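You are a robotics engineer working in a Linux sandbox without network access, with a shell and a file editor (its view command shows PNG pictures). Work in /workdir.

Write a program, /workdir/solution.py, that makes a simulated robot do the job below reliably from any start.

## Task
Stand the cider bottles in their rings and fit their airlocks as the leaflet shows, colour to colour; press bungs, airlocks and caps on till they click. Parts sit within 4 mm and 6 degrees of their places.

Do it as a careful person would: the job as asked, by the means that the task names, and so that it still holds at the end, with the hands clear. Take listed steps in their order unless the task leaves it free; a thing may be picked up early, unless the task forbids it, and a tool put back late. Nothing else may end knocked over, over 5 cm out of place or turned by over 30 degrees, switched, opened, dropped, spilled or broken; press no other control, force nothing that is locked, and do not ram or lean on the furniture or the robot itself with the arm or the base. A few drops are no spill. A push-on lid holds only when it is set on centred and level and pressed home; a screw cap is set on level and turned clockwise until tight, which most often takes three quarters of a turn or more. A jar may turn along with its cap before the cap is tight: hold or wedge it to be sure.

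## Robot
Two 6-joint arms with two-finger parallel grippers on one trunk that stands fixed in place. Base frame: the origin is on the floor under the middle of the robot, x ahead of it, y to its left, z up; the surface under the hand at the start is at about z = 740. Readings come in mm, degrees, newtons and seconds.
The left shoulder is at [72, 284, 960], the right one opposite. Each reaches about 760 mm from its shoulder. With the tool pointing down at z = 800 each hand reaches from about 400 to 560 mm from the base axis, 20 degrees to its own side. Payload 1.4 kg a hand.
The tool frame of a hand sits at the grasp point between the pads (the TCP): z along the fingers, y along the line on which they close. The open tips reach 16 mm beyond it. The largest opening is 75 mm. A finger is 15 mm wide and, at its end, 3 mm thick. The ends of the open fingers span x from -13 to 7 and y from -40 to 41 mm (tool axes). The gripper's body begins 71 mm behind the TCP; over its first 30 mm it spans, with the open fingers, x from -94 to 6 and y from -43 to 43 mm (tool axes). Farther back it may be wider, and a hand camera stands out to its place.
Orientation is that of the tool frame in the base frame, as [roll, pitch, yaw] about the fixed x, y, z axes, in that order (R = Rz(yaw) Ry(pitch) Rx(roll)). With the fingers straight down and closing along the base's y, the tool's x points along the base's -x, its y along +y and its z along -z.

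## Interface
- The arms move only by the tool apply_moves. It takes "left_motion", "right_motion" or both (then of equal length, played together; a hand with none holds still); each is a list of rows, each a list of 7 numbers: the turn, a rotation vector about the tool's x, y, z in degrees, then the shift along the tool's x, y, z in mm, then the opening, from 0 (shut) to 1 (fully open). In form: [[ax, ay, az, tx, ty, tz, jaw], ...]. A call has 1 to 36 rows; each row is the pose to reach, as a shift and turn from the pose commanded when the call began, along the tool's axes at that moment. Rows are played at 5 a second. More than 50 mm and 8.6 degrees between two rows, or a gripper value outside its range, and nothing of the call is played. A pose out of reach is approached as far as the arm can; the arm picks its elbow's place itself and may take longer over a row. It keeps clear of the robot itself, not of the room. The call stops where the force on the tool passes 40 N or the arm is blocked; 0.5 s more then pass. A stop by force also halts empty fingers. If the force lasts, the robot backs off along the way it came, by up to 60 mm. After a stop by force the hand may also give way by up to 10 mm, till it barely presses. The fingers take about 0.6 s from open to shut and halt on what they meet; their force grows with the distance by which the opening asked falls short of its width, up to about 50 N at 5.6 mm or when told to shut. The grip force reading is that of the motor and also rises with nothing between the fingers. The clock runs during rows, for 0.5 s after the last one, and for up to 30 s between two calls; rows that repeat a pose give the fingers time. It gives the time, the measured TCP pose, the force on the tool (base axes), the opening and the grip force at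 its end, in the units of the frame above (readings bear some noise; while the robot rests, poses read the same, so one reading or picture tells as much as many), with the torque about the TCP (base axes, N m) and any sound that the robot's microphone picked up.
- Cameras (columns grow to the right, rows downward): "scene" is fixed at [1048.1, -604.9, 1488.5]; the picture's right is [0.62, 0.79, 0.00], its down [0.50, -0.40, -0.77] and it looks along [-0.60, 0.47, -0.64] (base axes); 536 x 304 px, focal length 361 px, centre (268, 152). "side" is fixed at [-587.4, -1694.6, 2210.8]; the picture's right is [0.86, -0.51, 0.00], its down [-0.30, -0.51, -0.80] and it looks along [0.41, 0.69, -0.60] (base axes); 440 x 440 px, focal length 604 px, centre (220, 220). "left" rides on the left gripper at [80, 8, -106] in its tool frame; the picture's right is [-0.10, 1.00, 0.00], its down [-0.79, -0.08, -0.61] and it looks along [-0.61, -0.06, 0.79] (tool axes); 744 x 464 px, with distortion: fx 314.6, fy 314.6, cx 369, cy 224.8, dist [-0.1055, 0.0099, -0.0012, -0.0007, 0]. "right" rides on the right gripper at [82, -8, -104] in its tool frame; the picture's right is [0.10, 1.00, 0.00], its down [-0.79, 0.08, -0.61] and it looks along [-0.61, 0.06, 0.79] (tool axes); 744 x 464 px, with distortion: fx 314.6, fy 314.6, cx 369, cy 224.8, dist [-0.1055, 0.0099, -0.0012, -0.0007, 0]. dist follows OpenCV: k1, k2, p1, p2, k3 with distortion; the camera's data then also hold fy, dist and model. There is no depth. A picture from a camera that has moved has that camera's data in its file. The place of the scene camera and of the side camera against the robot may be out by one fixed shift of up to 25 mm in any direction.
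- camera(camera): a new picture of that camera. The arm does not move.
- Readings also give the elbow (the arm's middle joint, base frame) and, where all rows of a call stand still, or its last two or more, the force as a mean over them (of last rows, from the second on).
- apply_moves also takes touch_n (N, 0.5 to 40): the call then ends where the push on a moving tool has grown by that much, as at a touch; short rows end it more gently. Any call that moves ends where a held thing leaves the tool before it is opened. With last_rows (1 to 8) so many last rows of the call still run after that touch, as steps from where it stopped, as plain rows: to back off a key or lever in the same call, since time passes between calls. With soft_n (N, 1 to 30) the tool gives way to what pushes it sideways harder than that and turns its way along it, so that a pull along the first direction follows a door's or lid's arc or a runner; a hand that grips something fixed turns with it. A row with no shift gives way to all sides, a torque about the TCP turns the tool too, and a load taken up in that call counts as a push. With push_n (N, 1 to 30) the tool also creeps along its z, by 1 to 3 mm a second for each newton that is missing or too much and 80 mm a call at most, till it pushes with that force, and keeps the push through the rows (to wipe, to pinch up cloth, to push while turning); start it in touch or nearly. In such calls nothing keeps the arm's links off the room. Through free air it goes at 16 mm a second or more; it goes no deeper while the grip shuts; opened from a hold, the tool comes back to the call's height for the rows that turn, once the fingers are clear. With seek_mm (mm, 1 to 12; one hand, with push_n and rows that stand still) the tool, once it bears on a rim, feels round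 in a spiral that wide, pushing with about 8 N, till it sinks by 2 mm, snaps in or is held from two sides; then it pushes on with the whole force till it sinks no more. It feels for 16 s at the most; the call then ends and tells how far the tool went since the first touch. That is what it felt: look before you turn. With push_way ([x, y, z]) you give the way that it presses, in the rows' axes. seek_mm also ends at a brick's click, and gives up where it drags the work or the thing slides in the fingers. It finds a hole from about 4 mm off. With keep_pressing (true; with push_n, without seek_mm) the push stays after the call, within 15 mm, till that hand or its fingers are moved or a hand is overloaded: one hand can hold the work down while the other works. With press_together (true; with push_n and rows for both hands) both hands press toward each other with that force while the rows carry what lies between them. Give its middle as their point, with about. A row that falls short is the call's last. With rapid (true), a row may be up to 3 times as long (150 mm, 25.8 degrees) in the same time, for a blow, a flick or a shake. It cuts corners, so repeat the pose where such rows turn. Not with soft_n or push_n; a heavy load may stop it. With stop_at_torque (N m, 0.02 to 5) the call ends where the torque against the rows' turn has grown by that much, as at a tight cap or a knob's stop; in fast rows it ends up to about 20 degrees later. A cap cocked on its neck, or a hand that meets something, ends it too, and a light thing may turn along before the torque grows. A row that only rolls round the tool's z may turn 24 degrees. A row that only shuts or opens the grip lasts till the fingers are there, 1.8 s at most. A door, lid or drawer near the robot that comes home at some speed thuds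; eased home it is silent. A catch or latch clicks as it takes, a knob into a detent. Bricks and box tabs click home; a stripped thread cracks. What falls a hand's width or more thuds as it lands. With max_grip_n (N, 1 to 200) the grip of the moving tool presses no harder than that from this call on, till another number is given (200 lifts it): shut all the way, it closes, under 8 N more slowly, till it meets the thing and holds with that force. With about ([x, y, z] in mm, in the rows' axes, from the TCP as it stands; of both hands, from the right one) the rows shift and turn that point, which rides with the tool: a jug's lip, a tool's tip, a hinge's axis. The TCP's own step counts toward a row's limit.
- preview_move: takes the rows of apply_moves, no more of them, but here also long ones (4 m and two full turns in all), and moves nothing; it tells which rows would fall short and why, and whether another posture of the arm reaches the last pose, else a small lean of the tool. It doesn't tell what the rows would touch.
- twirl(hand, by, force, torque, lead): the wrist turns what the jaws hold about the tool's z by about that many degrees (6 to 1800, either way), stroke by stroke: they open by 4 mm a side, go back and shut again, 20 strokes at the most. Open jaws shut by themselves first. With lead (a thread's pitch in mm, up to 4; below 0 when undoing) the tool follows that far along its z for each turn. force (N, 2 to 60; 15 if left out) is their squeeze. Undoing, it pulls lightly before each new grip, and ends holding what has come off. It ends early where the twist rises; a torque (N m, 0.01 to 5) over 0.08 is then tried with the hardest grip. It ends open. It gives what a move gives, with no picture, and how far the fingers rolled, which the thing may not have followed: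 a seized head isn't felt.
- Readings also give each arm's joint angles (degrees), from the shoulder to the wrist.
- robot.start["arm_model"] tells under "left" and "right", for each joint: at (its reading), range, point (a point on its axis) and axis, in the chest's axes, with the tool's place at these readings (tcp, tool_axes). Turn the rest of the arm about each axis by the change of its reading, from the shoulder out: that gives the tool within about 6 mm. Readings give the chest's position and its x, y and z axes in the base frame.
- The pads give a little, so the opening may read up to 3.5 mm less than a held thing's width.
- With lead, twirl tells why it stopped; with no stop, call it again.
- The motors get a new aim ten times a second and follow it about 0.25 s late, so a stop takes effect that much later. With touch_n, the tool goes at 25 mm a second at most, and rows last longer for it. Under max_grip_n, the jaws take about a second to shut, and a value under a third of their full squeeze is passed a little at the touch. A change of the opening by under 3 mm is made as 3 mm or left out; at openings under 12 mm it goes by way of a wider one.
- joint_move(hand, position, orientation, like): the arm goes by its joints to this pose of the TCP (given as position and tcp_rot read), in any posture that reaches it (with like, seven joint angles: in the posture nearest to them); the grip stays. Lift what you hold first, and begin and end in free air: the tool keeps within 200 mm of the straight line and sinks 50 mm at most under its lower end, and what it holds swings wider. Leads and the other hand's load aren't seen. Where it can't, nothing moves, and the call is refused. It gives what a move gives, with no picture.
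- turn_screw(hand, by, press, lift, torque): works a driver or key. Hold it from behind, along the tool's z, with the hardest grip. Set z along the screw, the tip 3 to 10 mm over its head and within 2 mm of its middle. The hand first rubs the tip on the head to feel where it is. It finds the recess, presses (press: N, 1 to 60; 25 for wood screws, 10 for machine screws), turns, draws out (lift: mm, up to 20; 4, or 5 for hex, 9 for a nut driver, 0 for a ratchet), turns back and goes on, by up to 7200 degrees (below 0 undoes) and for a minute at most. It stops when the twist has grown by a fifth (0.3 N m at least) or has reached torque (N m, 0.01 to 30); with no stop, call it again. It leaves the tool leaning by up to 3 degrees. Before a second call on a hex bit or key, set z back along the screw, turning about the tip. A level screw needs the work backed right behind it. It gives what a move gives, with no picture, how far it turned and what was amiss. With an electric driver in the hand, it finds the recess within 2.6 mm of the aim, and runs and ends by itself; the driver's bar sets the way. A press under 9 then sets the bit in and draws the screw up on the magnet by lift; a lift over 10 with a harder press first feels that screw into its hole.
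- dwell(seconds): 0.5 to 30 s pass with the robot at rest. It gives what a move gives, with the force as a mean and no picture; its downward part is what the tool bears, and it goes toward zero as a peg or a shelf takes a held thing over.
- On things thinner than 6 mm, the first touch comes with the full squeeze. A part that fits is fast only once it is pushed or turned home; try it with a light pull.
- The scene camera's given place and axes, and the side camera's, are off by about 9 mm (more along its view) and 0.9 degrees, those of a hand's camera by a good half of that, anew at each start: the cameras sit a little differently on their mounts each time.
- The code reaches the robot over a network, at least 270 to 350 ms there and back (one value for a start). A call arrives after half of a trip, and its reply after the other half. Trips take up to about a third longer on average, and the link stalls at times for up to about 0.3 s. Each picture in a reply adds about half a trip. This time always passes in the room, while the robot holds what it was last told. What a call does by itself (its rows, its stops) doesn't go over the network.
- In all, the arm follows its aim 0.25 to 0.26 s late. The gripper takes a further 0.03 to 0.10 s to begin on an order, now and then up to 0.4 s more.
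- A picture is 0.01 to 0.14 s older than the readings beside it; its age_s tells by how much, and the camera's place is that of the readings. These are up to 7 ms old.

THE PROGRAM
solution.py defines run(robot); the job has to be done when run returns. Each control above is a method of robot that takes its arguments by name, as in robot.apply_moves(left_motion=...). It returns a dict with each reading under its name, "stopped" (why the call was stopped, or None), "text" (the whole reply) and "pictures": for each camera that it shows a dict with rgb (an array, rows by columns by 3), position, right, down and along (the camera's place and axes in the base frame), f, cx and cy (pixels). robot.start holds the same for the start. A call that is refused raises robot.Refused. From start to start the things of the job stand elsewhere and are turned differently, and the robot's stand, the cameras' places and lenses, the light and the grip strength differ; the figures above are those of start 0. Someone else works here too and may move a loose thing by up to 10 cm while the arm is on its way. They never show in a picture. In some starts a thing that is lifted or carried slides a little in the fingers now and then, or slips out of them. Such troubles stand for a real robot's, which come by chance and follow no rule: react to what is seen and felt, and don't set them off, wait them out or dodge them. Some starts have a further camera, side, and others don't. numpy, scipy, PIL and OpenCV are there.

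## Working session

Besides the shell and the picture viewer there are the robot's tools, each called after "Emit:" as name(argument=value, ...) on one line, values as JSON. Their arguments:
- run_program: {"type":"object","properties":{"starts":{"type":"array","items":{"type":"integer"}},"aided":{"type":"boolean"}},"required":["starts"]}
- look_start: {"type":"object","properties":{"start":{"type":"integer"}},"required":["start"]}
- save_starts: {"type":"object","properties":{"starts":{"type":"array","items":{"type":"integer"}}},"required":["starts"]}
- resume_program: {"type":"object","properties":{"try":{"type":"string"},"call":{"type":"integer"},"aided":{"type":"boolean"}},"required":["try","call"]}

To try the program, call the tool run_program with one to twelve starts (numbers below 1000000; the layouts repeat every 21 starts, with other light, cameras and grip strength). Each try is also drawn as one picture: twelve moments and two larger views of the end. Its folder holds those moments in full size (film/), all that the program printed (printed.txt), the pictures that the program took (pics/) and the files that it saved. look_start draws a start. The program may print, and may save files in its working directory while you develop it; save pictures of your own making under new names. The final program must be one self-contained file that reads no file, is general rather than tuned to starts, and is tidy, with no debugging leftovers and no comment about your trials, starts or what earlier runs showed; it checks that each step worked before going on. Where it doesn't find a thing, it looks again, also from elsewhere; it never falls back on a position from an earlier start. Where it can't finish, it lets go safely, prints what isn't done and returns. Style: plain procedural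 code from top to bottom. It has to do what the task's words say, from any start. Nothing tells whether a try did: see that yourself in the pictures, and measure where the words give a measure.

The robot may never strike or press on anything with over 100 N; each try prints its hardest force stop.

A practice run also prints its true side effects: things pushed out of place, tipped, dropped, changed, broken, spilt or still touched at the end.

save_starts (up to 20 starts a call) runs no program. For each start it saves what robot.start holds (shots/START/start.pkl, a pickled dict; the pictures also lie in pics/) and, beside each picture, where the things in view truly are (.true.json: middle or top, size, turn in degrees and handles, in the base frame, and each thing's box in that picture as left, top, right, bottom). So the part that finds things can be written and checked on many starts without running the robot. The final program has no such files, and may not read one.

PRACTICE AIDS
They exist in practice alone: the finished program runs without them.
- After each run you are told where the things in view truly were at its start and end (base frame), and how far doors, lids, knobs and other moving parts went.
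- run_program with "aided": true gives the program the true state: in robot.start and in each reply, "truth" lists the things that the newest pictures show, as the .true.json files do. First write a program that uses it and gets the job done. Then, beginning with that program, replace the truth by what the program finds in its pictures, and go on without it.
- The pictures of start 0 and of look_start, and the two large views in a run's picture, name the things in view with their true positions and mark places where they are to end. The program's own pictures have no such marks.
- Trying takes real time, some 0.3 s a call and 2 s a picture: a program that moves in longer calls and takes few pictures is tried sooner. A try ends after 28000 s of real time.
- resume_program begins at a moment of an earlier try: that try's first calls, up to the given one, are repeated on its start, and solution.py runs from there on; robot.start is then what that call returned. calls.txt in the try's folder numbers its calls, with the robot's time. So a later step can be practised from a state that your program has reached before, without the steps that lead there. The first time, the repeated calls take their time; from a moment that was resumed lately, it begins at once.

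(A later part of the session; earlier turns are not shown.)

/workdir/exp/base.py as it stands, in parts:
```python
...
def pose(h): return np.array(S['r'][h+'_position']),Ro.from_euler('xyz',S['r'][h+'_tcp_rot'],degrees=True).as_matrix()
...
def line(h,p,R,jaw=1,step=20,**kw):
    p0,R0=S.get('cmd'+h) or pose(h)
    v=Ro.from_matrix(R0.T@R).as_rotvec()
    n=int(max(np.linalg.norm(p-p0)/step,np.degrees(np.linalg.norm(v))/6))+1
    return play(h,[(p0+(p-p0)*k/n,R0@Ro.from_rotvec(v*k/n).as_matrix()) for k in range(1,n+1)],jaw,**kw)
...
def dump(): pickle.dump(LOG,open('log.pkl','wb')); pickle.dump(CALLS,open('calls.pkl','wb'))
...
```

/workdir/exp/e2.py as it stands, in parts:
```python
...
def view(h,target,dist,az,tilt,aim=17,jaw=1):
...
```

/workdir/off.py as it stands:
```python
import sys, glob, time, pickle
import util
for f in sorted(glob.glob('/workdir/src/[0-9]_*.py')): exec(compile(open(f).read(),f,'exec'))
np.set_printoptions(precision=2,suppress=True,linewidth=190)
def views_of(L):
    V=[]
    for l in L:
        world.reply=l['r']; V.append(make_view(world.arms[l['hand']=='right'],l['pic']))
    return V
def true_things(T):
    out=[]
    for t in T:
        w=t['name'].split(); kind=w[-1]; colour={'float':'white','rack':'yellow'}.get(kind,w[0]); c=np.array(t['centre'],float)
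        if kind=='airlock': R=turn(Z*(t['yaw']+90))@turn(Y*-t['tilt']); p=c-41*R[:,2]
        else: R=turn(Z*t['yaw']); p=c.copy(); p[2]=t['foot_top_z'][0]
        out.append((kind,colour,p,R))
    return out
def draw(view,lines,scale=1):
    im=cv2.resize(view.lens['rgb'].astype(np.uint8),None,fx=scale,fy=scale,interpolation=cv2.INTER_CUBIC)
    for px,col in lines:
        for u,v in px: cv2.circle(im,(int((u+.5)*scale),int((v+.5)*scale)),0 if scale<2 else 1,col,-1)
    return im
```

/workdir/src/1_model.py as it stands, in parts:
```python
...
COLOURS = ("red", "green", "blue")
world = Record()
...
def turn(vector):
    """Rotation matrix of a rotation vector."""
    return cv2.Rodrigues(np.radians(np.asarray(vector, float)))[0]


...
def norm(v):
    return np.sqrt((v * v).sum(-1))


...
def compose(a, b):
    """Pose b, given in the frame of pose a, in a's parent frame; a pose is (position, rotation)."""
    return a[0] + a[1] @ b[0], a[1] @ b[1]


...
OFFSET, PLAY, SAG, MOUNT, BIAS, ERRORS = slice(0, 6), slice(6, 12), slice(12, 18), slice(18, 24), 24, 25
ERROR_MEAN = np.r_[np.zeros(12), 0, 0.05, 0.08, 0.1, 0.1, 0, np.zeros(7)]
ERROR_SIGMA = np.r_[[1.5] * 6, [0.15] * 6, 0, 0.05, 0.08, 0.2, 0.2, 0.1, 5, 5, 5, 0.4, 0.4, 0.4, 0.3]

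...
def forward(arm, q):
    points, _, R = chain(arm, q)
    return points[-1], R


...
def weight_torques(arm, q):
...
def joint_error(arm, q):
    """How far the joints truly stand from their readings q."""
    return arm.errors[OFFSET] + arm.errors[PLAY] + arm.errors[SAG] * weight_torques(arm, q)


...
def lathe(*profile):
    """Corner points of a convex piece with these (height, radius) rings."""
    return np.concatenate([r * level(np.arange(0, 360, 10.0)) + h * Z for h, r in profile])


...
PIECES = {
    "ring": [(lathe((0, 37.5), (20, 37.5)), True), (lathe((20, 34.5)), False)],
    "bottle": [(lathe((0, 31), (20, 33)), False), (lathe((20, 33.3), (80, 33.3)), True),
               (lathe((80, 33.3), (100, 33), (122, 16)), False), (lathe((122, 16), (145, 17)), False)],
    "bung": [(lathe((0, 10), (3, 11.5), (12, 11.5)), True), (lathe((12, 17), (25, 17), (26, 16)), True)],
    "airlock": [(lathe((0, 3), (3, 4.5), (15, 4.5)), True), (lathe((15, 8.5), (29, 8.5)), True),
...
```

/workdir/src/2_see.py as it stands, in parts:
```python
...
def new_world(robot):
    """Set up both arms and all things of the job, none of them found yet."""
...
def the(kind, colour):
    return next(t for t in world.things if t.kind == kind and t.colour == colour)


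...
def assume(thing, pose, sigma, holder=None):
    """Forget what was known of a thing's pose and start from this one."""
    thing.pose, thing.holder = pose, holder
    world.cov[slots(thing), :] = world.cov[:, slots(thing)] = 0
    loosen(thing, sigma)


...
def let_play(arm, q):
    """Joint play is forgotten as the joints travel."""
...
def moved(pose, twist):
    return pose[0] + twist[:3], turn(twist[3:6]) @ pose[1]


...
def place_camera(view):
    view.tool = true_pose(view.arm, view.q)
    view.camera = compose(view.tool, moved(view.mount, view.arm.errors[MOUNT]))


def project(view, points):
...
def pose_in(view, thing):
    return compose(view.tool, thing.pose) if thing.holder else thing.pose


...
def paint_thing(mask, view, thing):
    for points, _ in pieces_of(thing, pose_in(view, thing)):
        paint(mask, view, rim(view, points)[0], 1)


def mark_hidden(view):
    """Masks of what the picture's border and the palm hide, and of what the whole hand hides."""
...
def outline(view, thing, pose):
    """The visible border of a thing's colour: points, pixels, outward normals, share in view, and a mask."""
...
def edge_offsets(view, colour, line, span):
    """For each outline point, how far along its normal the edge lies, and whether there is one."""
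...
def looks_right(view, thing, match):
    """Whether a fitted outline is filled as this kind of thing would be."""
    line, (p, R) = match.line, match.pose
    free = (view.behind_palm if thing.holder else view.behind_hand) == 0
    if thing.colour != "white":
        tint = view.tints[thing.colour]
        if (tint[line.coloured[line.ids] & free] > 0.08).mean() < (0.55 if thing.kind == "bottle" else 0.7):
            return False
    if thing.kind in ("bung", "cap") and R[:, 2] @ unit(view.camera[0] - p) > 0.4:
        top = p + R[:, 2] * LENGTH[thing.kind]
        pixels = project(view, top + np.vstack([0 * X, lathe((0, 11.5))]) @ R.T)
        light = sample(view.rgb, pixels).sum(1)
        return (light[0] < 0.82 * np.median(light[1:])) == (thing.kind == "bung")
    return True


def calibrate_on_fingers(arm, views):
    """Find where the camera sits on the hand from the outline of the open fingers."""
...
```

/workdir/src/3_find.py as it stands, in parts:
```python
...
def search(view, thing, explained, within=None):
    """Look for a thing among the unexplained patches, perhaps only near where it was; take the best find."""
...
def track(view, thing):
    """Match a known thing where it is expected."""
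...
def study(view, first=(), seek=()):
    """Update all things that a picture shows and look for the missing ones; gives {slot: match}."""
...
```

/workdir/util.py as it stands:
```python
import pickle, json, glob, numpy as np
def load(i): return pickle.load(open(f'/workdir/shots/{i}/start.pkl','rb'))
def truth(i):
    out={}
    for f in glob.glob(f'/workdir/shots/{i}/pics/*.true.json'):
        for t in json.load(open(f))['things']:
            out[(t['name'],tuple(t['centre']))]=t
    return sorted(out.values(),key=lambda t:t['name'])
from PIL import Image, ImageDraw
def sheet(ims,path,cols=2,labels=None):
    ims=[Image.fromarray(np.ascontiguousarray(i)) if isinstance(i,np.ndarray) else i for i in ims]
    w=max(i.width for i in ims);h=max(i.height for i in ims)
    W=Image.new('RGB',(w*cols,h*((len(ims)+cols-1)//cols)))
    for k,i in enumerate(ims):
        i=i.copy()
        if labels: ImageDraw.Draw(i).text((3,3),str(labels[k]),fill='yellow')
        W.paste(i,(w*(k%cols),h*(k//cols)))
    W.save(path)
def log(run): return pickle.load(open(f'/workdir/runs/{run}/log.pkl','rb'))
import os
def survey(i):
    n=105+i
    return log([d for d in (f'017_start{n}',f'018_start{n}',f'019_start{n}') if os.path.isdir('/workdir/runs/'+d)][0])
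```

```bash
cd /workdir; cat >> off.py <<'E'
def anchor(i,kinds=('bung','cap','bottle','airlock','float')):
    T=true_things(util.truth(i)); used=[]
    for k,c,p,R in T:
        if k not in kinds: continue
        t=next((t for t in world.things if t.kind==k and t.colour==c and t.pose is None),None)
        if t is not None and not any(u==(k,c) and norm(p-q)<5 for u,q in used): assume(t,(p,R),[.3,.3,.3,.3,.3,.3]); used.append(((k,c),p))
def overlay(view,scale=1,things=None):
    place_camera(view); mark_hidden(view); lines=[]
    for t in things or world.things:
        if t.pose:
            l=outline(view,t,pose_in(view,t))
            if len(l.points):
                o,f=edge_offsets(view,t.colour,l,2); g=f&(abs(o)<1)
                lines+=[(l.pixels[g],(255,255,0)),(l.pixels[~g],(255,0,255))]
    im=draw(view,lines,scale)
    for c in cv2.findContours(view.behind_hand,cv2.RETR_LIST,cv2.CHAIN_APPROX_NONE)[0]: cv2.polylines(im,[c*scale],True,(0,255,255))
    return im
E
cat > t3.py <<'E'
from off import *
i=int(sys.argv[1])
L=util.survey(i); new_world(Record(start=L[0]['r'])); V=views_of(L)
for arm in world.arms: calibrate_on_fingers(arm,[v for v in V if v.arm is arm])
anchor(i)
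ims=[]
for k,v in enumerate(V):
    m=study(v); print(k,v.arm.name,[f"{t.kind[:3]}{t.colour[0]} {m[t.slot].score:.2f} {m[t.slot].surprise:.1f}" for t in world.things if t.slot in m])
    if k in map(int,sys.argv[2:]): ims.append(overlay(v,2)[:620])
util.sheet(ims,'view/a.png',1)
for a in world.arms: print(a.errors)
E
python t3.py 0 5 18
```

```text
0 left ['botr 1.00 1.6', 'botg 0.85 2.1', 'botb 1.00 1.0', 'bunr 0.98 1.9', 'bunb 1.00 2.1', 'capr 1.00 2.2', 'capg 0.97 1.9', 'capb 1.00 1.3', 'airr 0.62 1.3', 'airg 1.00 2.1', 'airb 0.62 2.2', 'flow 0.88 1.2', 'flow 0.87 1.4']
1 right ['botb 0.84 1.4', 'bunr 1.00 1.3', 'bung 0.97 1.6', 'capr 1.00 0.7', 'capg 1.00 1.0', 'capb 1.00 0.9', 'airr 0.85 1.6', 'airg 0.96 2.8', 'flow 1.00 1.2', 'flow 0.86 1.3']
2 left []
3 left ['rinr 0.73 1.8', 'ring 0.78 1.3', 'botr 0.89 3.2', 'botg 0.90 3.2', 'bunb 1.00 3.4', 'capb 1.00 0.9', 'airg 0.76 2.3', 'airb 0.56 4.0', 'flow 0.77 0.7', 'flow 0.92 0.6']
4 left ['rinr 0.85 3.7', 'ring 0.67 1.6', 'rinb 0.82 0.9', 'botr 0.84 1.6', 'botb 0.92 3.8', 'bunr 1.00 1.9', 'bunb 1.00 2.6', 'capb 1.00 0.7', 'airg 0.85 1.3', 'flow 0.67 2.4']
5 left ['rinr 0.71 2.6', 'ring 0.66 2.8', 'rinb 0.80 2.2', 'botg 0.79 1.0', 'botb 0.92 1.7', 'bunr 0.97 3.0', 'bung 0.91 1.1', 'capr 1.00 0.8', 'capg 0.82 0.4', 'capb 1.00 1.4', 'airg 0.90 2.5', 'flow 0.73 0.7', 'flow 0.90 1.3', 'flow 0.84 1.2']
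6 left ['rinr 0.69 3.6', 'ring 0.59 2.4', 'rinb 0.59 1.5', 'botb 0.88 2.9', 'bunb 0.97 2.2', 'capb 1.00 1.6', 'airr 1.00 2.5', 'airg 0.83 1.2', 'flow 0.91 1.1']
7 left ['botb 0.92 3.5']
8 left ['rinr 0.65 1.7', 'ring 0.73 2.0', 'rinb 0.83 1.4', 'bunr 1.00 1.9', 'bung 1.00 0.6', 'capr 0.84 2.0', 'capb 1.00 1.1', 'airb 0.59 1.8', 'flow 0.76 1.4', 'flow 0.93 1.3', 'flow 0.75 1.3']
9 left ['botg 0.85 1.4', 'botb 0.91 1.8']
10 left ['rinr 0.79 3.5', 'ring 0.61 1.4', 'rinb 0.70 0.8', 'botg 0.89 4.3', 'botb 0.91 1.6', 'airb 0.53 3.3']
11 right ['rinb 0.84 2.8', 'bung 0.94 3.1', 'bunb 0.96 1.9', 'capr 1.00 1.2', 'capg 0.96 0.5', 'capb 1.00 1.1', 'airg 0.91 2.8', 'flow 0.89 1.0', 'flow 0.97 3.3']
12 right ['rinr 0.65 2.1', 'ring 0.63 1.8', 'rinb 0.83 2.1', 'botb 0.86 4.1', 'bung 0.90 2.7', 'capr 0.95 1.4', 'capg 0.97 0.7', 'capb 0.97 0.8', 'airr 0.83 1.4', 'airg 0.95 1.4', 'flow 1.00 0.9', 'flow 0.96 0.8', 'flow 1.00 1.3']
13 right ['rinr 0.85 1.9', 'ring 0.81 2.4', 'rinb 0.76 2.7', 'botg 0.95 3.1', 'botb 0.81 2.4', 'capb 1.00 3.1', 'airg 0.98 2.0', 'flow 1.00 2.7']
14 right ['rinr 0.60 2.1', 'botg 0.97 0.9', 'botb 0.94 2.5', 'flow 0.93 3.9']
15 right ['rinr 0.67 2.3', 'ring 0.71 1.8', 'rinb 0.66 2.7', 'botg 0.84 3.5', 'botb 0.83 1.8', 'airg 0.87 1.7', 'flow 1.00 1.7']
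16 right ['botg 0.92 2.0', 'bunb 0.97 0.9', 'capg 0.97 0.7', 'airr 0.89 1.6', 'airg 0.89 1.5', 'flow 1.00 0.9', 'flow 1.00 1.9']
17 right ['rinr 0.67 2.0', 'ring 0.70 1.5', 'botb 0.87 4.2', 'airg 0.89 3.8', 'flow 0.97 0.4']
18 right ['rinb 0.65 2.1', 'botg 0.99 1.8', 'botb 0.94 1.8', 'bung 0.97 1.0', 'bunb 1.00 1.7', 'capg 0.97 0.5', 'capb 1.00 0.6', 'airr 0.67 2.1', 'airg 0.93 0.8', 'flow 0.93 1.9', 'flow 0.83 1.8']
19 right ['rinr 0.83 2.7', 'ring 0.61 2.9', 'rinb 0.79 3.4', 'botg 0.87 2.6', 'botb 0.89 1.7', 'bung 1.00 0.8', 'bunb 0.91 1.1', 'capg 0.96 0.5', 'capb 1.00 0.4', 'airr 0.92 0.9', 'airg 0.92 1.3', 'flow 0.92 0.7', 'flow 0.94 1.2']
[ 1.41  1.14 -0.62  1.86  1.73 -0.42 -0.04  0.1   0.09  0.12  0.4  -0.3   0.    0.01  0.06  0.25  0.2   0.   -0.75  0.88  6.62  0.41  0.19 -0.06 -0.12]
[ 1.16 -0.6  -0.34 -0.17  1.89  0.54  0.07 -0.    0.02  0.04 -0.03  0.11  0.    0.07  0.07  0.14  0.1   0.   -1.37  0.08 -3.47  0.34  0.2   0.09 -0.08]
```

View /workdir/view/a.png

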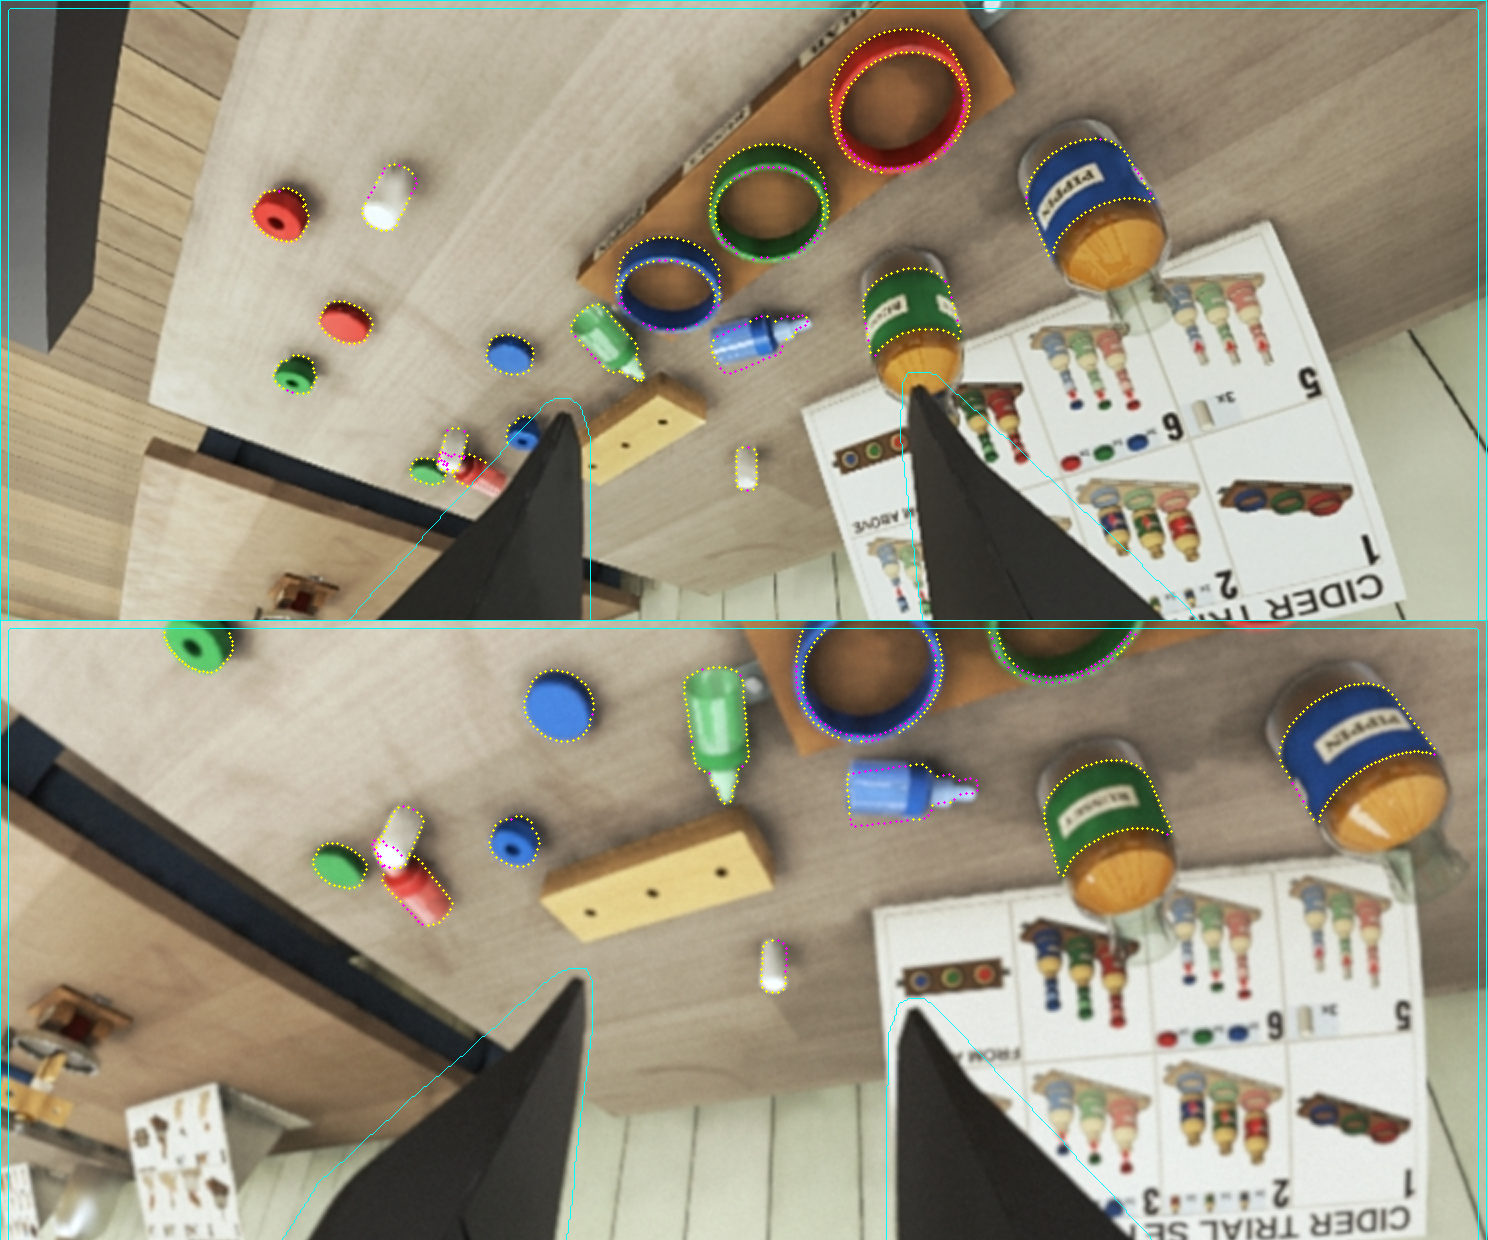

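```bash
cd /workdir; python - <<'E'
s=open('src/1_model.py').read()
s=s.replace('''    "ring": [(lathe((0, 37.5), (20, 37.5)), True), (lathe((20, 34.5)), False)],''','''    "ring": [(lathe((0, 37.5), (20, 37.5)), True)],''')
open('src/1_model.py','w').write(s)
s=open('src/2_see.py').read()
s=s.replace('''        if (tint[line.coloured[line.ids] & free] > 0.08).mean() < (0.55 if thing.kind == "bottle" else 0.7):
            return False
''','''        filled = (tint[line.coloured[line.ids] & free] > 0.08).mean()
        least, most = {"ring": (0.2, 0.95), "bottle": (0.55, 1)}.get(thing.kind, (0.7, 1))
        if not least <= filled <= most:
            return False
''')
open('src/2_see.py','w').write(s)
E
cat > t4.py <<'E'
from off import *
out=[];cal=[]
for i in map(int,sys.argv[2:]):
    L=util.survey(i); new_world(Record(start=L[0]['r'])); V=views_of(L)
    for arm in world.arms: calibrate_on_fingers(arm,[v for v in V if v.arm is arm])
    T=true_things(L[5]['truth']+L[15]['truth'])
    anchor(i,('bung','cap','float'))
    keep=world.things
    world.things=[t for t in keep if t.pose]
    for v in V: study(v)
    world.things=keep
    TT=true_things(util.truth(i))
    for k,c,p,R in TT:
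        if k=='bottle': assume(the(k,c),(p,R),[.3,.3,.3,.1,.1,0])
    # cameras from bungs and caps alone
    sm=[t for t in keep if t.kind in('bung','cap')]
    for v in V:
        let_play(v.arm,v.q); place_camera(v); mark_hidden(v)
        n=sum(bool(track(v,t)) for t in sm)
        if n<3: continue
        cov=world.cov.copy()
        for t in keep:
            if t.pose is None and t.kind in('ring','airlock','rack'):
                e=[a.errors.copy() for a in world.arms]
                ex=np.zeros_like(v.behind_hand); [paint_thing(ex,v,o) for o in keep if o.pose]
                search(v,t,ex)
            if t.pose:
                if t.kind in('ring','airlock','rack'): track(v,t)
                l=outline(v,t,t.pose)
                if len(l.points)<10 or l.share<.5: continue
                o,f=edge_offsets(v,t.colour,l,3)
                slope=np.stack([((project(v,l.points+.05*a)-l.pixels)*l.normals).sum(1)/.05 for a in (X,Y,Z)],1)
                out.append((i,t.kind,t.colour,(l.points-t.pose[0])@t.pose[1],slope@t.pose[1],o,f))
        cal.append((i,v.arm.name,v.q,joint_error(v.arm,v.q),v.arm.errors.copy()))
    print(i,[(t.pose[0].round(1)) for t in keep if t.kind=='ring' and t.pose],flush=True)
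pickle.dump((out,cal),open(sys.argv[1],'wb'))
E
cat > t5.py <<'E'
from off import *
out=[];cal=[]
for f in ('p1.pkl','p2.pkl'):
    a,b=pickle.load(open(f,'rb')); out+=a; cal+=b
for kind in ('cap','bung','float','bottle','ring'):
    O=[o for o in out if o[1]==kind and o[6].mean()>.6]
    P,S,o=[np.concatenate([x[k][x[6]] for x in O]) for k in (3,4,5)]
    hs=sorted({(round(p[2],1),round(np.hypot(p[0],p[1]),1)) for pc,_ in PIECES[kind] for p in pc})
    r=np.hypot(P[:,0],P[:,1]); k=np.argmin([(P[:,2]-h)**2+(r-rr)**2*4 for h,rr in hs],0)
    sr=(S[:,:2]*P[:,:2]).sum(1)/r
    J=np.zeros((len(P),2*len(hs)+1)); J[np.arange(len(P)),2*k]=S[:,2]; J[np.arange(len(P)),2*k+1]=sr; J[:,-1]=1
    w=np.ones(len(o))
    for _ in range(8):
        x=np.linalg.solve(J.T@(J*w[:,None])+np.eye(J.shape[1])*3,J.T@(w*o)); e=o-J@x; w=1/(1+(e/.5)**2)
    print(kind,len(O),'bias %.2f'%x[-1],'mad %.2f'%(np.median(abs(e))*1.48),[(h,int((k==j).sum()),x[2*j:2*j+2].round(1).tolist()) for j,h in enumerate(np.array(hs).tolist())])
    for c in COLOURS: print('   ',c,np.median(np.concatenate([x[5][x[6]] for x in O if x[2]==c]+[[0]])).round(2),end='')
    print()
last={(i,h):e for i,h,q,d,e in cal}; E=np.array(list(last.values())); print(E.mean(0)); print(E.std(0)); print(np.std([c[4][PLAY] for c in cal],0))
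E
export OMP_NUM_THREADS=1 OPENBLAS_NUM_THREADS=1; python t4.py p1.pkl 0 1 2 3 4 5 6 7 8 9 10 > o1 2>&1 & python t4.py p2.pkl 11 12 13 14 15 16 17 18 19 20 >o2 2>&1; wait; cat o1 o2; python t5.py
```

```text
0 [array([498.4, -49.7, 759.4]), array([ 498.6, -149.8,  759.6])]
1 [array([498.5, 201.6, 759.9]), array([499.3, 101.1, 759.4]), array([500.2,  -0.1, 759.3])]
2 [array([499.1, 402.2, 759.4]), array([498. , 300.8, 759.9]), array([498.4, 200.8, 759.7])]
3 [array([498.6, 200.5, 759.8]), array([499.4, 100. , 759. ]), array([499.4,   0. , 759.6])]
4 [array([246.2, 533.7, 759.6]), array([316.9, 461.6, 759.6]), array([388.2, 389.8, 759.9])]
5 [array([449.6, 350.4, 759.7]), array([449.4, 250.2, 760.4]), array([449.5, 150.7, 760.4])]
6 [array([498.8, 101. , 759.7]), array([499.1,   0.9, 759.4]), array([499. , -99.2, 759.9])]
7 [array([449. , 451.4, 759.8]), array([448.7, 351.1, 759.5]), array([448.3, 250.6, 759.9])]
8 [array([501.2, 200.5, 760. ]), array([500.8, 100.9, 760.1])]
9 [array([500.3, 199.9, 759.9]), array([500.4, 100. , 759.6]), array([500.6,   0. , 759.7])]
10 [array([450.1, 451.2, 759.9]), array([449.9, 350.6, 759.7]), array([449.5, 250.8, 759.7])]
11 [array([548.4,  51.7, 759.9]), array([548.9, -49.4, 759.7]), array([ 549. , -149.7,  759.8])]
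12 [array([499.7, 201.3, 759.7]), array([499.6, 100.5, 759.2]), array([499.8,   0.3, 759.4])]
13 [array([499.7, 200.9, 759.6]), array([499.5, 101. , 759.6]), array([499.5,   0.8, 759.8])]
14 [array([498.6, 401.6, 760. ]), array([498.5, 300.8, 759.6]), array([498.7, 200.4, 759.6])]
15 [array([500. ,  50.6, 760.2]), array([500.1, -49.3, 759.6]), array([ 499.9, -149.7,  759.6])]
16 [array([500.5, 299.5, 760. ]), array([500.5, 199.4, 759.3]), array([500.2,  99.6, 759.6])]
17 [array([499.9, 402.8, 759.9]), array([500. , 300.1, 760.1]), array([500.1, 200.6, 760. ])]
18 [array([500. , 199.7, 760.4]), array([500. , 100.2, 759.8]), array([500.1,   0.1, 760. ])]
19 [array([498.3, 402.3, 759.9]), array([498.6, 200.3, 759.8])]
20 [array([499.6, 100. , 759.6]), array([500. ,  -0.3, 759.2]), array([ 499.7, -100.7,  759.8])]
cap 567 bias -0.28 mad 0.21 [([0.0, 20.0], 8336, [-0.1, 0.2]), ([12.5, 20.0], 7067, [-0.0, 0.3]), ([14.0, 18.5], 2048, [0.3, 0.2])]
    red -0.08    green -0.09    blue -0.11
bung 614 bias -0.09 mad 0.23 [([0.0, 10.0], 1817, [0.0, 0.4]), ([3.0, 11.5], 101, [-0.0, 0.2]), ([12.0, 11.5], 0, [0.0, 0.0]), ([12.0, 17.0], 6054, [-0.6, -0.2]), ([25.0, 17.0], 5892, [0.2, 0.0]), ([26.0, 16.0], 2290, [-0.4, 0.7])]
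    red -0.04    green 0.0    blue -0.03
float 534 bias 0.01 mad 0.36 [([0.0, 11.0], 7036, [0.7, 0.1]), ([42.0, 11.0], 5598, [-0.1, 0.2]), ([44.0, 9.5], 1893, [-0.2, 0.3])]
    red 0.0    green 0.0    blue 0.0
bottle 121 bias -0.17 mad 0.85 [([0.0, 31.0], 0, [0.0, 0.0]), ([20.0, 33.0], 0, [0.0, 0.0]), ([20.0, 33.3], 2481, [4.7, -0.3]), ([80.0, 33.3], 2310, [4.9, -0.2]), ([100.0, 33.0], 0, [0.0, 0.0]), ([122.0, 16.0], 0, [0.0, 0.0]), ([145.0, 17.0], 0, [0.0, 0.0])]
    red -0.38    green 0.01    blue -0.07
ring 513 bias 0.21 mad 0.49 [([0.0, 37.5], 12662, [0.4, -0.5]), ([20.0, 37.5], 14551, [-0.9, -0.2])]
    red -0.23    green -0.34    blue -0.16
[ 0.16 -0.04 -0.7   0.64  0.16 -0.49  0.04  0.    0.02 -0.01 -0.07  0.01  0.    0.04  0.07  0.16  0.17  0.   -0.39 -0.27  0.52 -0.04 -0.06 -0.02 -0.09]
[0.66 2.15 1.57 2.45 1.08 2.09 0.17 0.09 0.07 0.09 0.19 0.13 0.   0.06 0.03 0.09 0.07 0.   4.79 3.35 5.17 0.25 0.26 0.29 0.05]
[0.16 0.08 0.07 0.09 0.2  0.12]
```

```bash
cd /workdir; python - <<'E'
s=open('src/1_model.py').read()
s=s.replace('''[(lathe((0, 31), (20, 33)), False), (lathe((20, 33.3), (80, 33.3)), True),
               (lathe((80, 33.3), (100, 33), (122, 16)), False)''','''[(lathe((0, 31), (25, 33)), False), (lathe((25, 33.1), (85, 33.1)), True),
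               (lathe((85, 33.1), (100, 33), (122, 16)), False)''')
s=s.replace("np.r_[[1.5] * 6, [0.15] * 6, 0, 0.05, 0.08, 0.2, 0.2, 0.1,","np.r_[1.0, 2.2, 2.0, 2.6, 1.6, 2.2, 0.25, 0.15, 0.15, 0.2, 0.3, 0.25, 0, 0.08, 0.08, 0.3, 0.3, 0.1,")
s=s.replace("0, 0.05, 0.08, 0.1, 0.1, 0, np.zeros(7)]","0, 0.04, 0.07, 0.2, 0.2, 0, np.zeros(7)]")
s=s.replace("lathe((12, 17), (25, 17), (26, 16))","lathe((11.7, 17), (25.3, 17), (26, 16.3))").replace("lathe((0, 10), (3, 11.5), (12, 11.5))","lathe((0, 10.3), (3, 11.5), (12, 11.5))")
open('src/1_model.py','w').write(s)
E
cat > t6.py <<'E'
from off import *
rows=[]
for i in map(int,sys.argv[2:]):
    L=util.survey(i); new_world(Record(start=L[0]['r'])); V=views_of(L)
    for arm in world.arms: calibrate_on_fingers(arm,[v for v in V if v.arm is arm])
    anchor(i,('bung','cap','float','bottle'))
    world.things=[t for t in world.things if t.pose or t.kind=='ring']
    for v in V: study(v)
    for k,v in enumerate(V):
        v.arm.last_q=v.q+100
        m=study(v)
        if len(m)<5: continue
        # information on the joint errors from this picture alone
        s=v.arm.slot
        rows.append(dict(i=i,k=k,h=v.arm.name,q=v.q,err=joint_error(v.arm,v.q),play=v.arm.errors[PLAY].copy(),sd=np.sqrt(np.diag(world.cov))[s+6:s+12],tau=weight_torques(v.arm,v.q),n=len(m)))
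pickle.dump(rows,open(sys.argv[1],'wb'))
E
export OMP_NUM_THREADS=1 OPENBLAS_NUM_THREADS=1; python t6.py p1.pkl 0 1 2 3 4 5 6 7 8 9 10 > o1 2>&1 & python t6.py p2.pkl 11 12 13 14 15 16 17 18 19 20 >o2 2>&1; wait; cat o1 o2; python - <<'E'
import pickle,numpy as np
np.set_printoptions(precision=2,suppress=True,linewidth=190)
R=pickle.load(open('p1.pkl','rb'))+pickle.load(open('p2.pkl','rb'))
for k in range(2,20):
    r=[x for x in R if x['k']==k]
    if r: print(k,r[0]['h'][0],len(r),r[0]['q'].round(0),'play',np.mean([x['play'] for x in r],0),'sd',np.std([x['play'] for x in r],0),'tau',r[0]['tau'][3:])
E
```

```text
2 l 12 [45.  2. 88. 83. -0.  0.] play [-0.08  0.    0.02  0.12  0.43 -0.11] sd [0.48 0.08 0.1  0.11 0.26 0.39] tau [ 0.03  0.   -0.  ]
3 l 21 [-0.  2. 88. 83.  0. -0.] play [ 0.   -0.03 -0.03 -0.04  0.03  0.03] sd [0.19 0.07 0.06 0.13 0.14 0.16] tau [ 0.03 -0.    0.  ]
4 l 20 [-45.   6.  84.  82.   0.   0.] play [-0.1   0.05  0.07  0.02 -0.39  0.01] sd [0.52 0.09 0.09 0.17 0.31 0.39] tau [ 0.06 -0.    0.  ]
5 l 19 [-40.  26.  55.  76.  -0.   0.] play [-0.17  0.03  0.05  0.03 -0.26  0.1 ] sd [0.27 0.05 0.05 0.14 0.25 0.29] tau [ 0.46  0.   -0.  ]
6 l 20 [-10.  26.  55.  76.  -0.  -0.] play [ 0.01 -0.04 -0.02 -0.01 -0.01 -0.01] sd [0.19 0.06 0.06 0.07 0.09 0.17] tau [ 0.46  0.   -0.  ]
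7 l 7 [22. 22. 59. 77.  0.  0.] play [-0.1  -0.01 -0.02  0.08  0.21 -0.26] sd [0.27 0.07 0.05 0.09 0.13 0.22] tau [ 0.41 -0.    0.  ]
8 l 21 [ 3. 18. 70. 77. 19. 51.] play [ 0.09 -0.04 -0.01 -0.02 -0.1  -0.04] sd [0.16 0.05 0.08 0.07 0.17 0.17] tau [ 0.3  -0.07 -0.  ]
9 l 19 [-23.  18.  70.  77. -19. -51.] play [-0.03 -0.04 -0.03 -0.02  0.01  0.01] sd [0.22 0.05 0.05 0.07 0.3  0.31] tau [ 0.3   0.08 -0.  ]
10 l 19 [20. -7. 83. 84.  0.  0.] play [ 0.1  -0.05  0.    0.05  0.22 -0.02] sd [0.34 0.04 0.08 0.13 0.13 0.3 ] tau [ 0.38 -0.    0.  ]
11 r 8 [-45.   2.  88.  83.  -0.  -0.] play [ 0.1  -0.04  0.05  0.08 -0.41  0.1 ] sd [0.58 0.08 0.08 0.14 0.19 0.43] tau [ 0.04 -0.   -0.  ]
12 r 21 [-0.  2. 88. 83. -0. -0.] play [ 0.1  -0.01  0.01 -0.05 -0.02  0.06] sd [0.15 0.04 0.04 0.11 0.14 0.13] tau [ 0.03  0.   -0.  ]
13 r 21 [45.  5. 85. 82. -0. -0.] play [ 0.05  0.09  0.04  0.08  0.37 -0.03] sd [0.53 0.11 0.09 0.21 0.32 0.37] tau [ 0.06 -0.    0.  ]
14 r 20 [40. 26. 55. 76.  0.  0.] play [ 0.14  0.05  0.01  0.01  0.41 -0.15] sd [0.42 0.07 0.04 0.16 0.19 0.38] tau [ 0.45  0.   -0.  ]
15 r 21 [10. 27. 53. 77.  0.  0.] play [-0.1  -0.06 -0.03 -0.01  0.12 -0.1 ] sd [0.2  0.09 0.04 0.07 0.07 0.2 ] tau [ 0.45 -0.    0.  ]
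16 r 6 [-22.  22.  59.  78.  -0.  -0.] play [-0.01 -0.1  -0.03  0.1  -0.18  0.12] sd [0.31 0.04 0.08 0.1  0.15 0.24] tau [0.41 0.   0.  ]
17 r 21 [ -3.  18.  70.  77. -19. -51.] play [-0.15 -0.03 -0.04 -0.05  0.04 -0.06] sd [0.12 0.08 0.06 0.07 0.17 0.15] tau [0.3  0.07 0.  ]
18 r 14 [23. 18. 69. 78. 19. 51.] play [ 0.07  0.04 -0.01 -0.02  0.07  0.04] sd [0.26 0.06 0.06 0.07 0.22 0.31] tau [ 0.31 -0.08 -0.  ]
19 r 18 [-20.  -7.  82.  85.   1.   1.] play [ 0.04  0.01  0.03 -0.04 -0.16  0.08] sd [0.35 0.08 0.06 0.18 0.11 0.24] tau [ 0.39 -0.    0.  ]
```

```bash
cd /workdir; cat > t7.py <<'E'
from off import *
data={}
for i in map(int,sys.argv[2:]):
    L=util.survey(i); new_world(Record(start=L[0]['r'])); V=views_of(L)
    for arm in world.arms: calibrate_on_fingers(arm,[v for v in V if v.arm is arm])
    mounts={a.name:a.errors[MOUNT].copy() for a in world.arms}
    anchor(i,('bung','cap','bottle')); T={t.slot:t.pose for t in world.things if t.pose}
    world.things=[t for t in world.things if t.pose]
    for v in V: study(v)
    for k,v in enumerate(V):
        v.arm.last_q=v.q+100; m=study(v); P=[];U=[];N=[];I=[]
        for t in world.things:
            if t.slot in m and m[t.slot].score>.8:
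                pose=m[t.slot].pose; l=outline(v,t,pose); o,f=edge_offsets(v,t.colour,l,2); g=np.flatnonzero(f&(abs(o)<1)); g=g[np.linspace(0,len(g)-1,16).astype(int)]
                P.append(l.points[g]-pose[0]+T[t.slot][0]); U.append((l.pixels+o[:,None]*l.normals)[g]); N.append(l.normals[g]); I.append(np.full(16,t.slot))
        if len(P)>=1: data.setdefault((i,v.arm.name),[]).append(dict(k=k,q=v.q,mount=v.mount,m0=mounts[v.arm.name],lens={a:b for a,b in v.lens.items() if a!='rgb'},P=np.concatenate(P),U=np.concatenate(U),N=np.concatenate(N),I=np.concatenate(I),base=v.arm.base,e=v.arm.errors.copy()))
pickle.dump(data,open(sys.argv[1],'wb'))
E
cat > t8.py <<'E'
from off import *
from scipy.optimize import least_squares
D={**pickle.load(open('p1.pkl','rb')),**pickle.load(open('p2.pkl','rb'))}
G={'off':[1,2.2,2,2.6,1.6,2.2],'mount':[.3,.3,.3,.15,.15,.15],'sag':[1e-4,.1,.1,.4,.4,.1],'bshift':[8,8,8],'btilt':[1,1],'gain':[.02]*6,'f':[.02],'k1':[.02],'pp':[4,4],'sin2':[.5]*6}
def fitone(ps,groups):
    sl={};n=0
    for g in groups: sl[g]=slice(n,n+len(G[g])); n+=len(G[g])
    sig=np.concatenate([G[g] for g in groups]); arm=Record(base=ps[0]['base']); taus=[weight_torques(arm,p['q']) for p in ps]
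    def f(z):
        x=z*sig; get=lambda g:x[sl[g]] if g in sl else np.zeros(len(G[g])); out=[]
        for p,tau in zip(ps,taus):
            q=p['q']; t=forward(arm,q+get('off')+get('sag')*tau+get('gain')*(q-[0,15,70,80,0,0]))
            B=turn(np.r_[get('btilt'),0]); t=(arm.base+get('bshift')+B@(t[0]-arm.base),B@t[1])
            lens=dict(p['lens']); lens['f']*=1+get('f')[0]; lens['fy']*=1+get('f')[0]; lens['dist']=lens['dist']+[get('k1')[0],0,0,0,0]; lens['cx']+=get('pp')[0]; lens['cy']+=get('pp')[1]
            v=Record(camera=compose(t,moved(p['mount'],p['m0']+get('mount'))),lens=lens)
            out.append(((project(v,p['P'])-p['U'])*p['N']).sum(1)/1.0)
        return np.r_[np.concatenate(out),z]
    r=least_squares(f,np.zeros(n),method='lm'); return r.fun[:-n].std(),r.x*sig,sl
base=['off','mount','sag']
for extra in eval(sys.argv[1]):
    R=[fitone(ps,base+extra) for key,ps in D.items() if len(ps)>=7]
    Xs=np.array([r[1] for r in R]); print(extra,'rms med %.3f'%np.median([r[0] for r in R]),len(R))
    for g in (['off','sag']+extra if len(sys.argv)>2 else extra):
        k=100 if g in('gain','f','k1') else 1
        print('     ',g,Xs[:,R[0][2][g]].mean(0)*k,Xs[:,R[0][2][g]].std(0)*k)
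E
export OMP_NUM_THREADS=1 OPENBLAS_NUM_THREADS=1; python t7.py p1.pkl 0 1 2 3 4 5 6 7 8 9 10 > o1 2>&1 & python t7.py p2.pkl 11 12 13 14 15 16 17 18 19 20 >o2 2>&1; wait; cat o1 o2; python t8.py "[[],['bshift'],['btilt'],['bshift','btilt'],['gain']]" > o1 & python t8.py "[['f'],['f','k1','pp'],['bshift','btilt','gain'],['bshift','btilt','gain','f','k1','pp']]" > o2; wait; cat o1 o2
```

```text
Traceback (most recent call last):
  File "/workdir/t7.py", line 14, in <module>
    pose=m[t.slot].pose; l=outline(v,t,pose); o,f=edge_offsets(v,t.colour,l,2); g=np.flatnonzero(f&(abs(o)<1)); g=g[np.linspace(0,len(g)-1,16).astype(int)]
                                                                                                                  ~^^^^^^^^^^^^^^^^^^^^^^^^^^^^^^^^^^^^^^^^
IndexError: index 0 is out of bounds for axis 0 with size 0
Traceback (most recent call last):
  File "/workdir/t7.py", line 14, in <module>
    pose=m[t.slot].pose; l=outline(v,t,pose); o,f=edge_offsets(v,t.colour,l,2); g=np.flatnonzero(f&(abs(o)<1)); g=g[np.linspace(0,len(g)-1,16).astype(int)]
                                                                                                                  ~^^^^^^^^^^^^^^^^^^^^^^^^^^^^^^^^^^^^^^^^
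IndexError: index 0 is out of bounds for axis 0 with size 0Traceback (most recent call last):
Traceback (most recent call last):
  File "/workdir/t8.py", line 3, in <module>
    D={**pickle.load(open('p1.pkl','rb')),**pickle.load(open('p2.pkl','rb'))}
      ^^^^^^^^^^^^^^^^^^^^^^^^^^^^^^^^^^^^^^^^^^^^^^^^^^^^^^^^^^^^^^^^^^^^^^^
TypeError: 'list' object is not a mapping
  File "/workdir/t8.py", line 3, in <module>
    D={**pickle.load(open('p1.pkl','rb')),**pickle.load(open('p2.pkl','rb'))}
      ^^^^^^^^^^^^^^^^^^^^^^^^^^^^^^^^^^^^^^^^^^^^^^^^^^^^^^^^^^^^^^^^^^^^^^^
TypeError: 'list' object is not a mapping
```

```bash
cd /workdir; sed -i 's/pose=m\[t.slot\].pose; l=outline(v,t,pose);/pose=t.pose; l=outline(v,t,pose)\n                if len(l.points)<12 or (abs(edge_offsets(v,t.colour,l,2)[0])<1).mean()<.6: continue\n               /' t7.py; export OMP_NUM_THREADS=1 OPENBLAS_NUM_THREADS=1; python t7.py p1.pkl 0 1 2 3 4 5 6 7 8 9 10 > o1 2>&1 & python t7.py p2.pkl 11 12 13 14 15 16 17 18 19 20 >o2 2>&1; wait; cat o1 o2; python t8.py "[[],['bshift'],['btilt'],['bshift','btilt'],['gain']]" > o1 & python t8.py "[['f'],['f','k1','pp'],['bshift','btilt','gain'],['bshift','btilt','gain','f','k1','pp']]" > o2; wait; cat o1 o2
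```

```text
[] rms med 1.472 42
['bshift'] rms med 0.678 42
      bshift [ 4.89  0.02 -4.9 ] [10.02  2.86  4.28]
['btilt'] rms med 0.938 42
      btilt [-0.05 -0.93] [0.34 1.45]
['bshift', 'btilt'] rms med 0.463 42
      bshift [ 0.74  1.17 -4.93] [10.34  2.08  3.2 ]
      btilt [-0.17 -0.85] [0.18 0.33]
['gain'] rms med 1.071 42
      gain [-0.44  1.21 -0.21  1.21 -0.67 -0.17] [1.31 2.01 1.44 1.79 0.49 0.56]
['f'] rms med 1.470 42
      f [-0.02] [0.54]
['f', 'k1', 'pp'] rms med 1.445 42
      f [-0.11] [0.61]
      k1 [0.03] [0.16]
      pp [-0.66 -0.12] [1.79 3.85]
['bshift', 'btilt', 'gain'] rms med 0.438 42
      bshift [ 2.49  1.43 -5.07] [9.83 2.34 3.27]
      btilt [-0.17 -0.8 ] [0.19 0.34]
      gain [ 0.3   0.42 -0.25  0.56 -1.08  0.01] [0.2  0.64 0.63 1.04 0.34 0.15]
['bshift', 'btilt', 'gain', 'f', 'k1', 'pp'] rms med 0.425 42
      bshift [ 2.72  1.3  -5.25] [9.8  2.48 3.18]
      btilt [-0.16 -0.79] [0.2  0.34]
      gain [ 0.36  0.35 -0.22  0.36 -0.95  0.02] [0.27 0.59 0.6  1.05 0.39 0.16]
      f [-0.08] [0.26]
      k1 [-0.01] [0.07]
      pp [-0.6   0.43] [0.55 1.01]
```

```bash
cd /workdir; cat > t9.py <<'E'
import sys; sys.argv=['','[]']
exec(open('t8.py').read())
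for i in range(21):
    s=f'{i:2d}'
    for h in ('left','right'):
        r=fitone(D[i,h],base+['bshift','btilt']); s+=f" | {r[0]:.2f} {r[1][r[2]['bshift']].round(0)} {r[1][r[2]['btilt']]} {r[1][:6].round(1)}"
    print(s)
E
python t9.py
```

```text
 0 | 0.52 [11.  4. -7.] [-0.17 -0.68] [ 0.6  0.7 -1.1  3.2  1.8 -0.8] | 0.37 [-3.  4. -0.] [-0.12 -0.88] [ 0.3  0.8 -0.7 -0.4  1.4 -0.1]
 1 | 0.46 [ 11.   0. -10.] [-0.1  -0.81] [ 0.3  1.1 -2.2  4.6  0.9  3.1] | 0.56 [-17.  -0.   2.] [-0.28 -0.34] [ 0.1  0.3 -1.  -3.5  0.3  0.2]
 2 | 0.39 [  7.   0. -10.] [-0.3 -0.7] [-0.3  0.2 -1.8  3.3 -1.5 -1.8] | 0.42 [ 4.  0. -3.] [-0.04 -0.75] [ 0.2  1.2 -2.3  2.7  0.8  0.5]
 3 | 0.40 [ 4. -1. -7.] [-0.02 -1.23] [ 0.   0.5 -0.7  1.8 -0.   0.8] | 0.45 [-3. -1. -1.] [-0.01 -1.13] [ 0.4  0.8 -1.2 -0.4  1.4  2.8]
 4 | 0.46 [13. -3. -4.] [ 0.25 -1.18] [ 0.1  0.6  0.1  3.4 -1.  -1.2] | 0.50 [-17.   5.  -0.] [-0.22 -1.11] [-0.2  0.5  0.2 -3.6  0.2 -5.4]
 5 | 0.48 [-1.  2. -7.] [-0.17 -1.59] [-0.1  1.  -1.4  0.5 -0.1 -2.4] | 0.41 [ 2.  1. -6.] [-0.23 -1.31] [-0.2  0.7 -1.6  1.2 -1.  -2.8]
 6 | 0.45 [ 2.  2. -5.] [-0.11 -0.57] [ 0.6  0.8 -1.4  1.7  1.  -2.8] | 0.48 [17. -1. -7.] [-0.29 -0.08] [-1.1 -0.3 -1.8  4.9 -2.5  0.8]
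 7 | 0.47 [ 2.  2. -0.] [-0.08 -0.95] [ 0.3  0.3  0.4 -0.2  0.8 -1.5] | 0.56 [ 24.   3. -11.] [-0.21  0.16] [ 0.2 -0.5 -1.9  7.4  0.5 -2.9]
 8 | 0.39 [-11.  -3.  -5.] [-0.54 -0.84] [-0.3 -0.2 -0.1 -2.3 -1.2  4.1] | 0.46 [-3. -1. -1.] [-0.04 -0.83] [ 0.3  0.7 -0.8 -0.3  1.2  2.4]
 9 | 0.47 [-9.  2. -7.] [ 0.15 -1.02] [ 0.8  1.  -2.3 -0.3  2.1  0.9] | 0.51 [-5.  2. -5.] [-0.24 -0.94] [ 0.1  0.7 -1.6  0.3  0.6 -0.3]
10 | 0.54 [ 1. -1. -7.] [-0.33 -0.89] [-0.2  0.2 -1.1  1.2 -0.7 -0.9] | 0.50 [ 4.  0. -4.] [-0.31 -0.79] [-0.2  0.9 -1.6  2.2 -0.4 -1.2]
11 | 0.47 [11.  1. -5.] [ 0.08 -0.76] [ 0.1  0.5 -0.8  3.  -0.9 -4.6] | 0.49 [2. 8. 0.] [ 0.07 -0.34] [ 0.7 -0.2 -0.1 -0.1  3.1 -4.4]
12 | 0.45 [ 3.  2. -5.] [-0.07 -1.32] [ 0.4  1.1 -1.   1.3  1.5  1.4] | 0.44 [-13.   1.  -4.] [-0.32 -0.94] [-0.1  0.7 -1.6 -1.7 -0.4  0. ]
13 | 0.46 [-1. -1. -3.] [-0.31 -0.94] [ 0.   0.8 -0.6  0.2 -0.3  2.6] | 0.49 [15.  2. -4.] [-0.16 -0.59] [-0.1  1.2 -1.3  4.5 -0.6 -3.2]
14 | 0.49 [ 16.  -0. -11.] [-0.56 -0.63] [-0.1  0.6 -2.6  5.5 -1.3 -1.4] | 0.36 [ 0.  3. -7.] [-0.4  -0.95] [-0.4  0.2 -1.7  1.5 -0.6 -1.4]
15 | 0.46 [-17.   0.  -5.] [-0.08 -0.69] [ 0.5  0.4 -1.7 -2.8  1.   1.2] | 0.46 [15. -2. -9.] [-0.49 -0.94] [-0.   1.2 -2.   5.3 -1.5  0.7]
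16 | 0.50 [-13.   1.  -1.] [ 0.06 -0.75] [ 0.2  0.5 -0.6 -2.9  0.8  1.5] | 0.45 [-11.   1.  -3.] [-0.14 -0.59] [ 0.6  0.4 -1.6 -1.1  1.9  3.4]
17 | 0.51 [-10.   1.  -3.] [-0.18 -1.01] [ 0.1  0.7 -0.4 -1.5 -0.  -3.1] | 0.42 [12.  1. -9.] [-0.3  -1.27] [-0.3  0.9 -2.2  4.5 -0.3 -0.7]
18 | 0.39 [-15.   2.  -3.] [-0.05 -0.51] [-0.5  0.1 -1.  -2.6 -1.5 -2.7] | 0.51 [ 0.  3. -4.] [-0.27 -0.66] [-0.1  0.5 -1.8  1.3  0.6 -0.7]
19 | 0.46 [ 8.  3. -9.] [-0.03 -1.07] [ 0.3  0.6 -1.7  3.3  0.4 -3.7] | 0.44 [ 1.  0. -4.] [-0.12 -1.08] [-0.1  1.1 -2.2  1.9 -0.4  0.1]
20 | 0.54 [ 7.  3. -9.] [-0.1  -1.29] [ 0.3  0.4 -1.1  2.5  1.3 -1.3] | 0.58 [-12.   3.  -4.] [-0.46 -1.02] [ 0.2  0.7 -0.8 -1.8  1.3  1.6]
```

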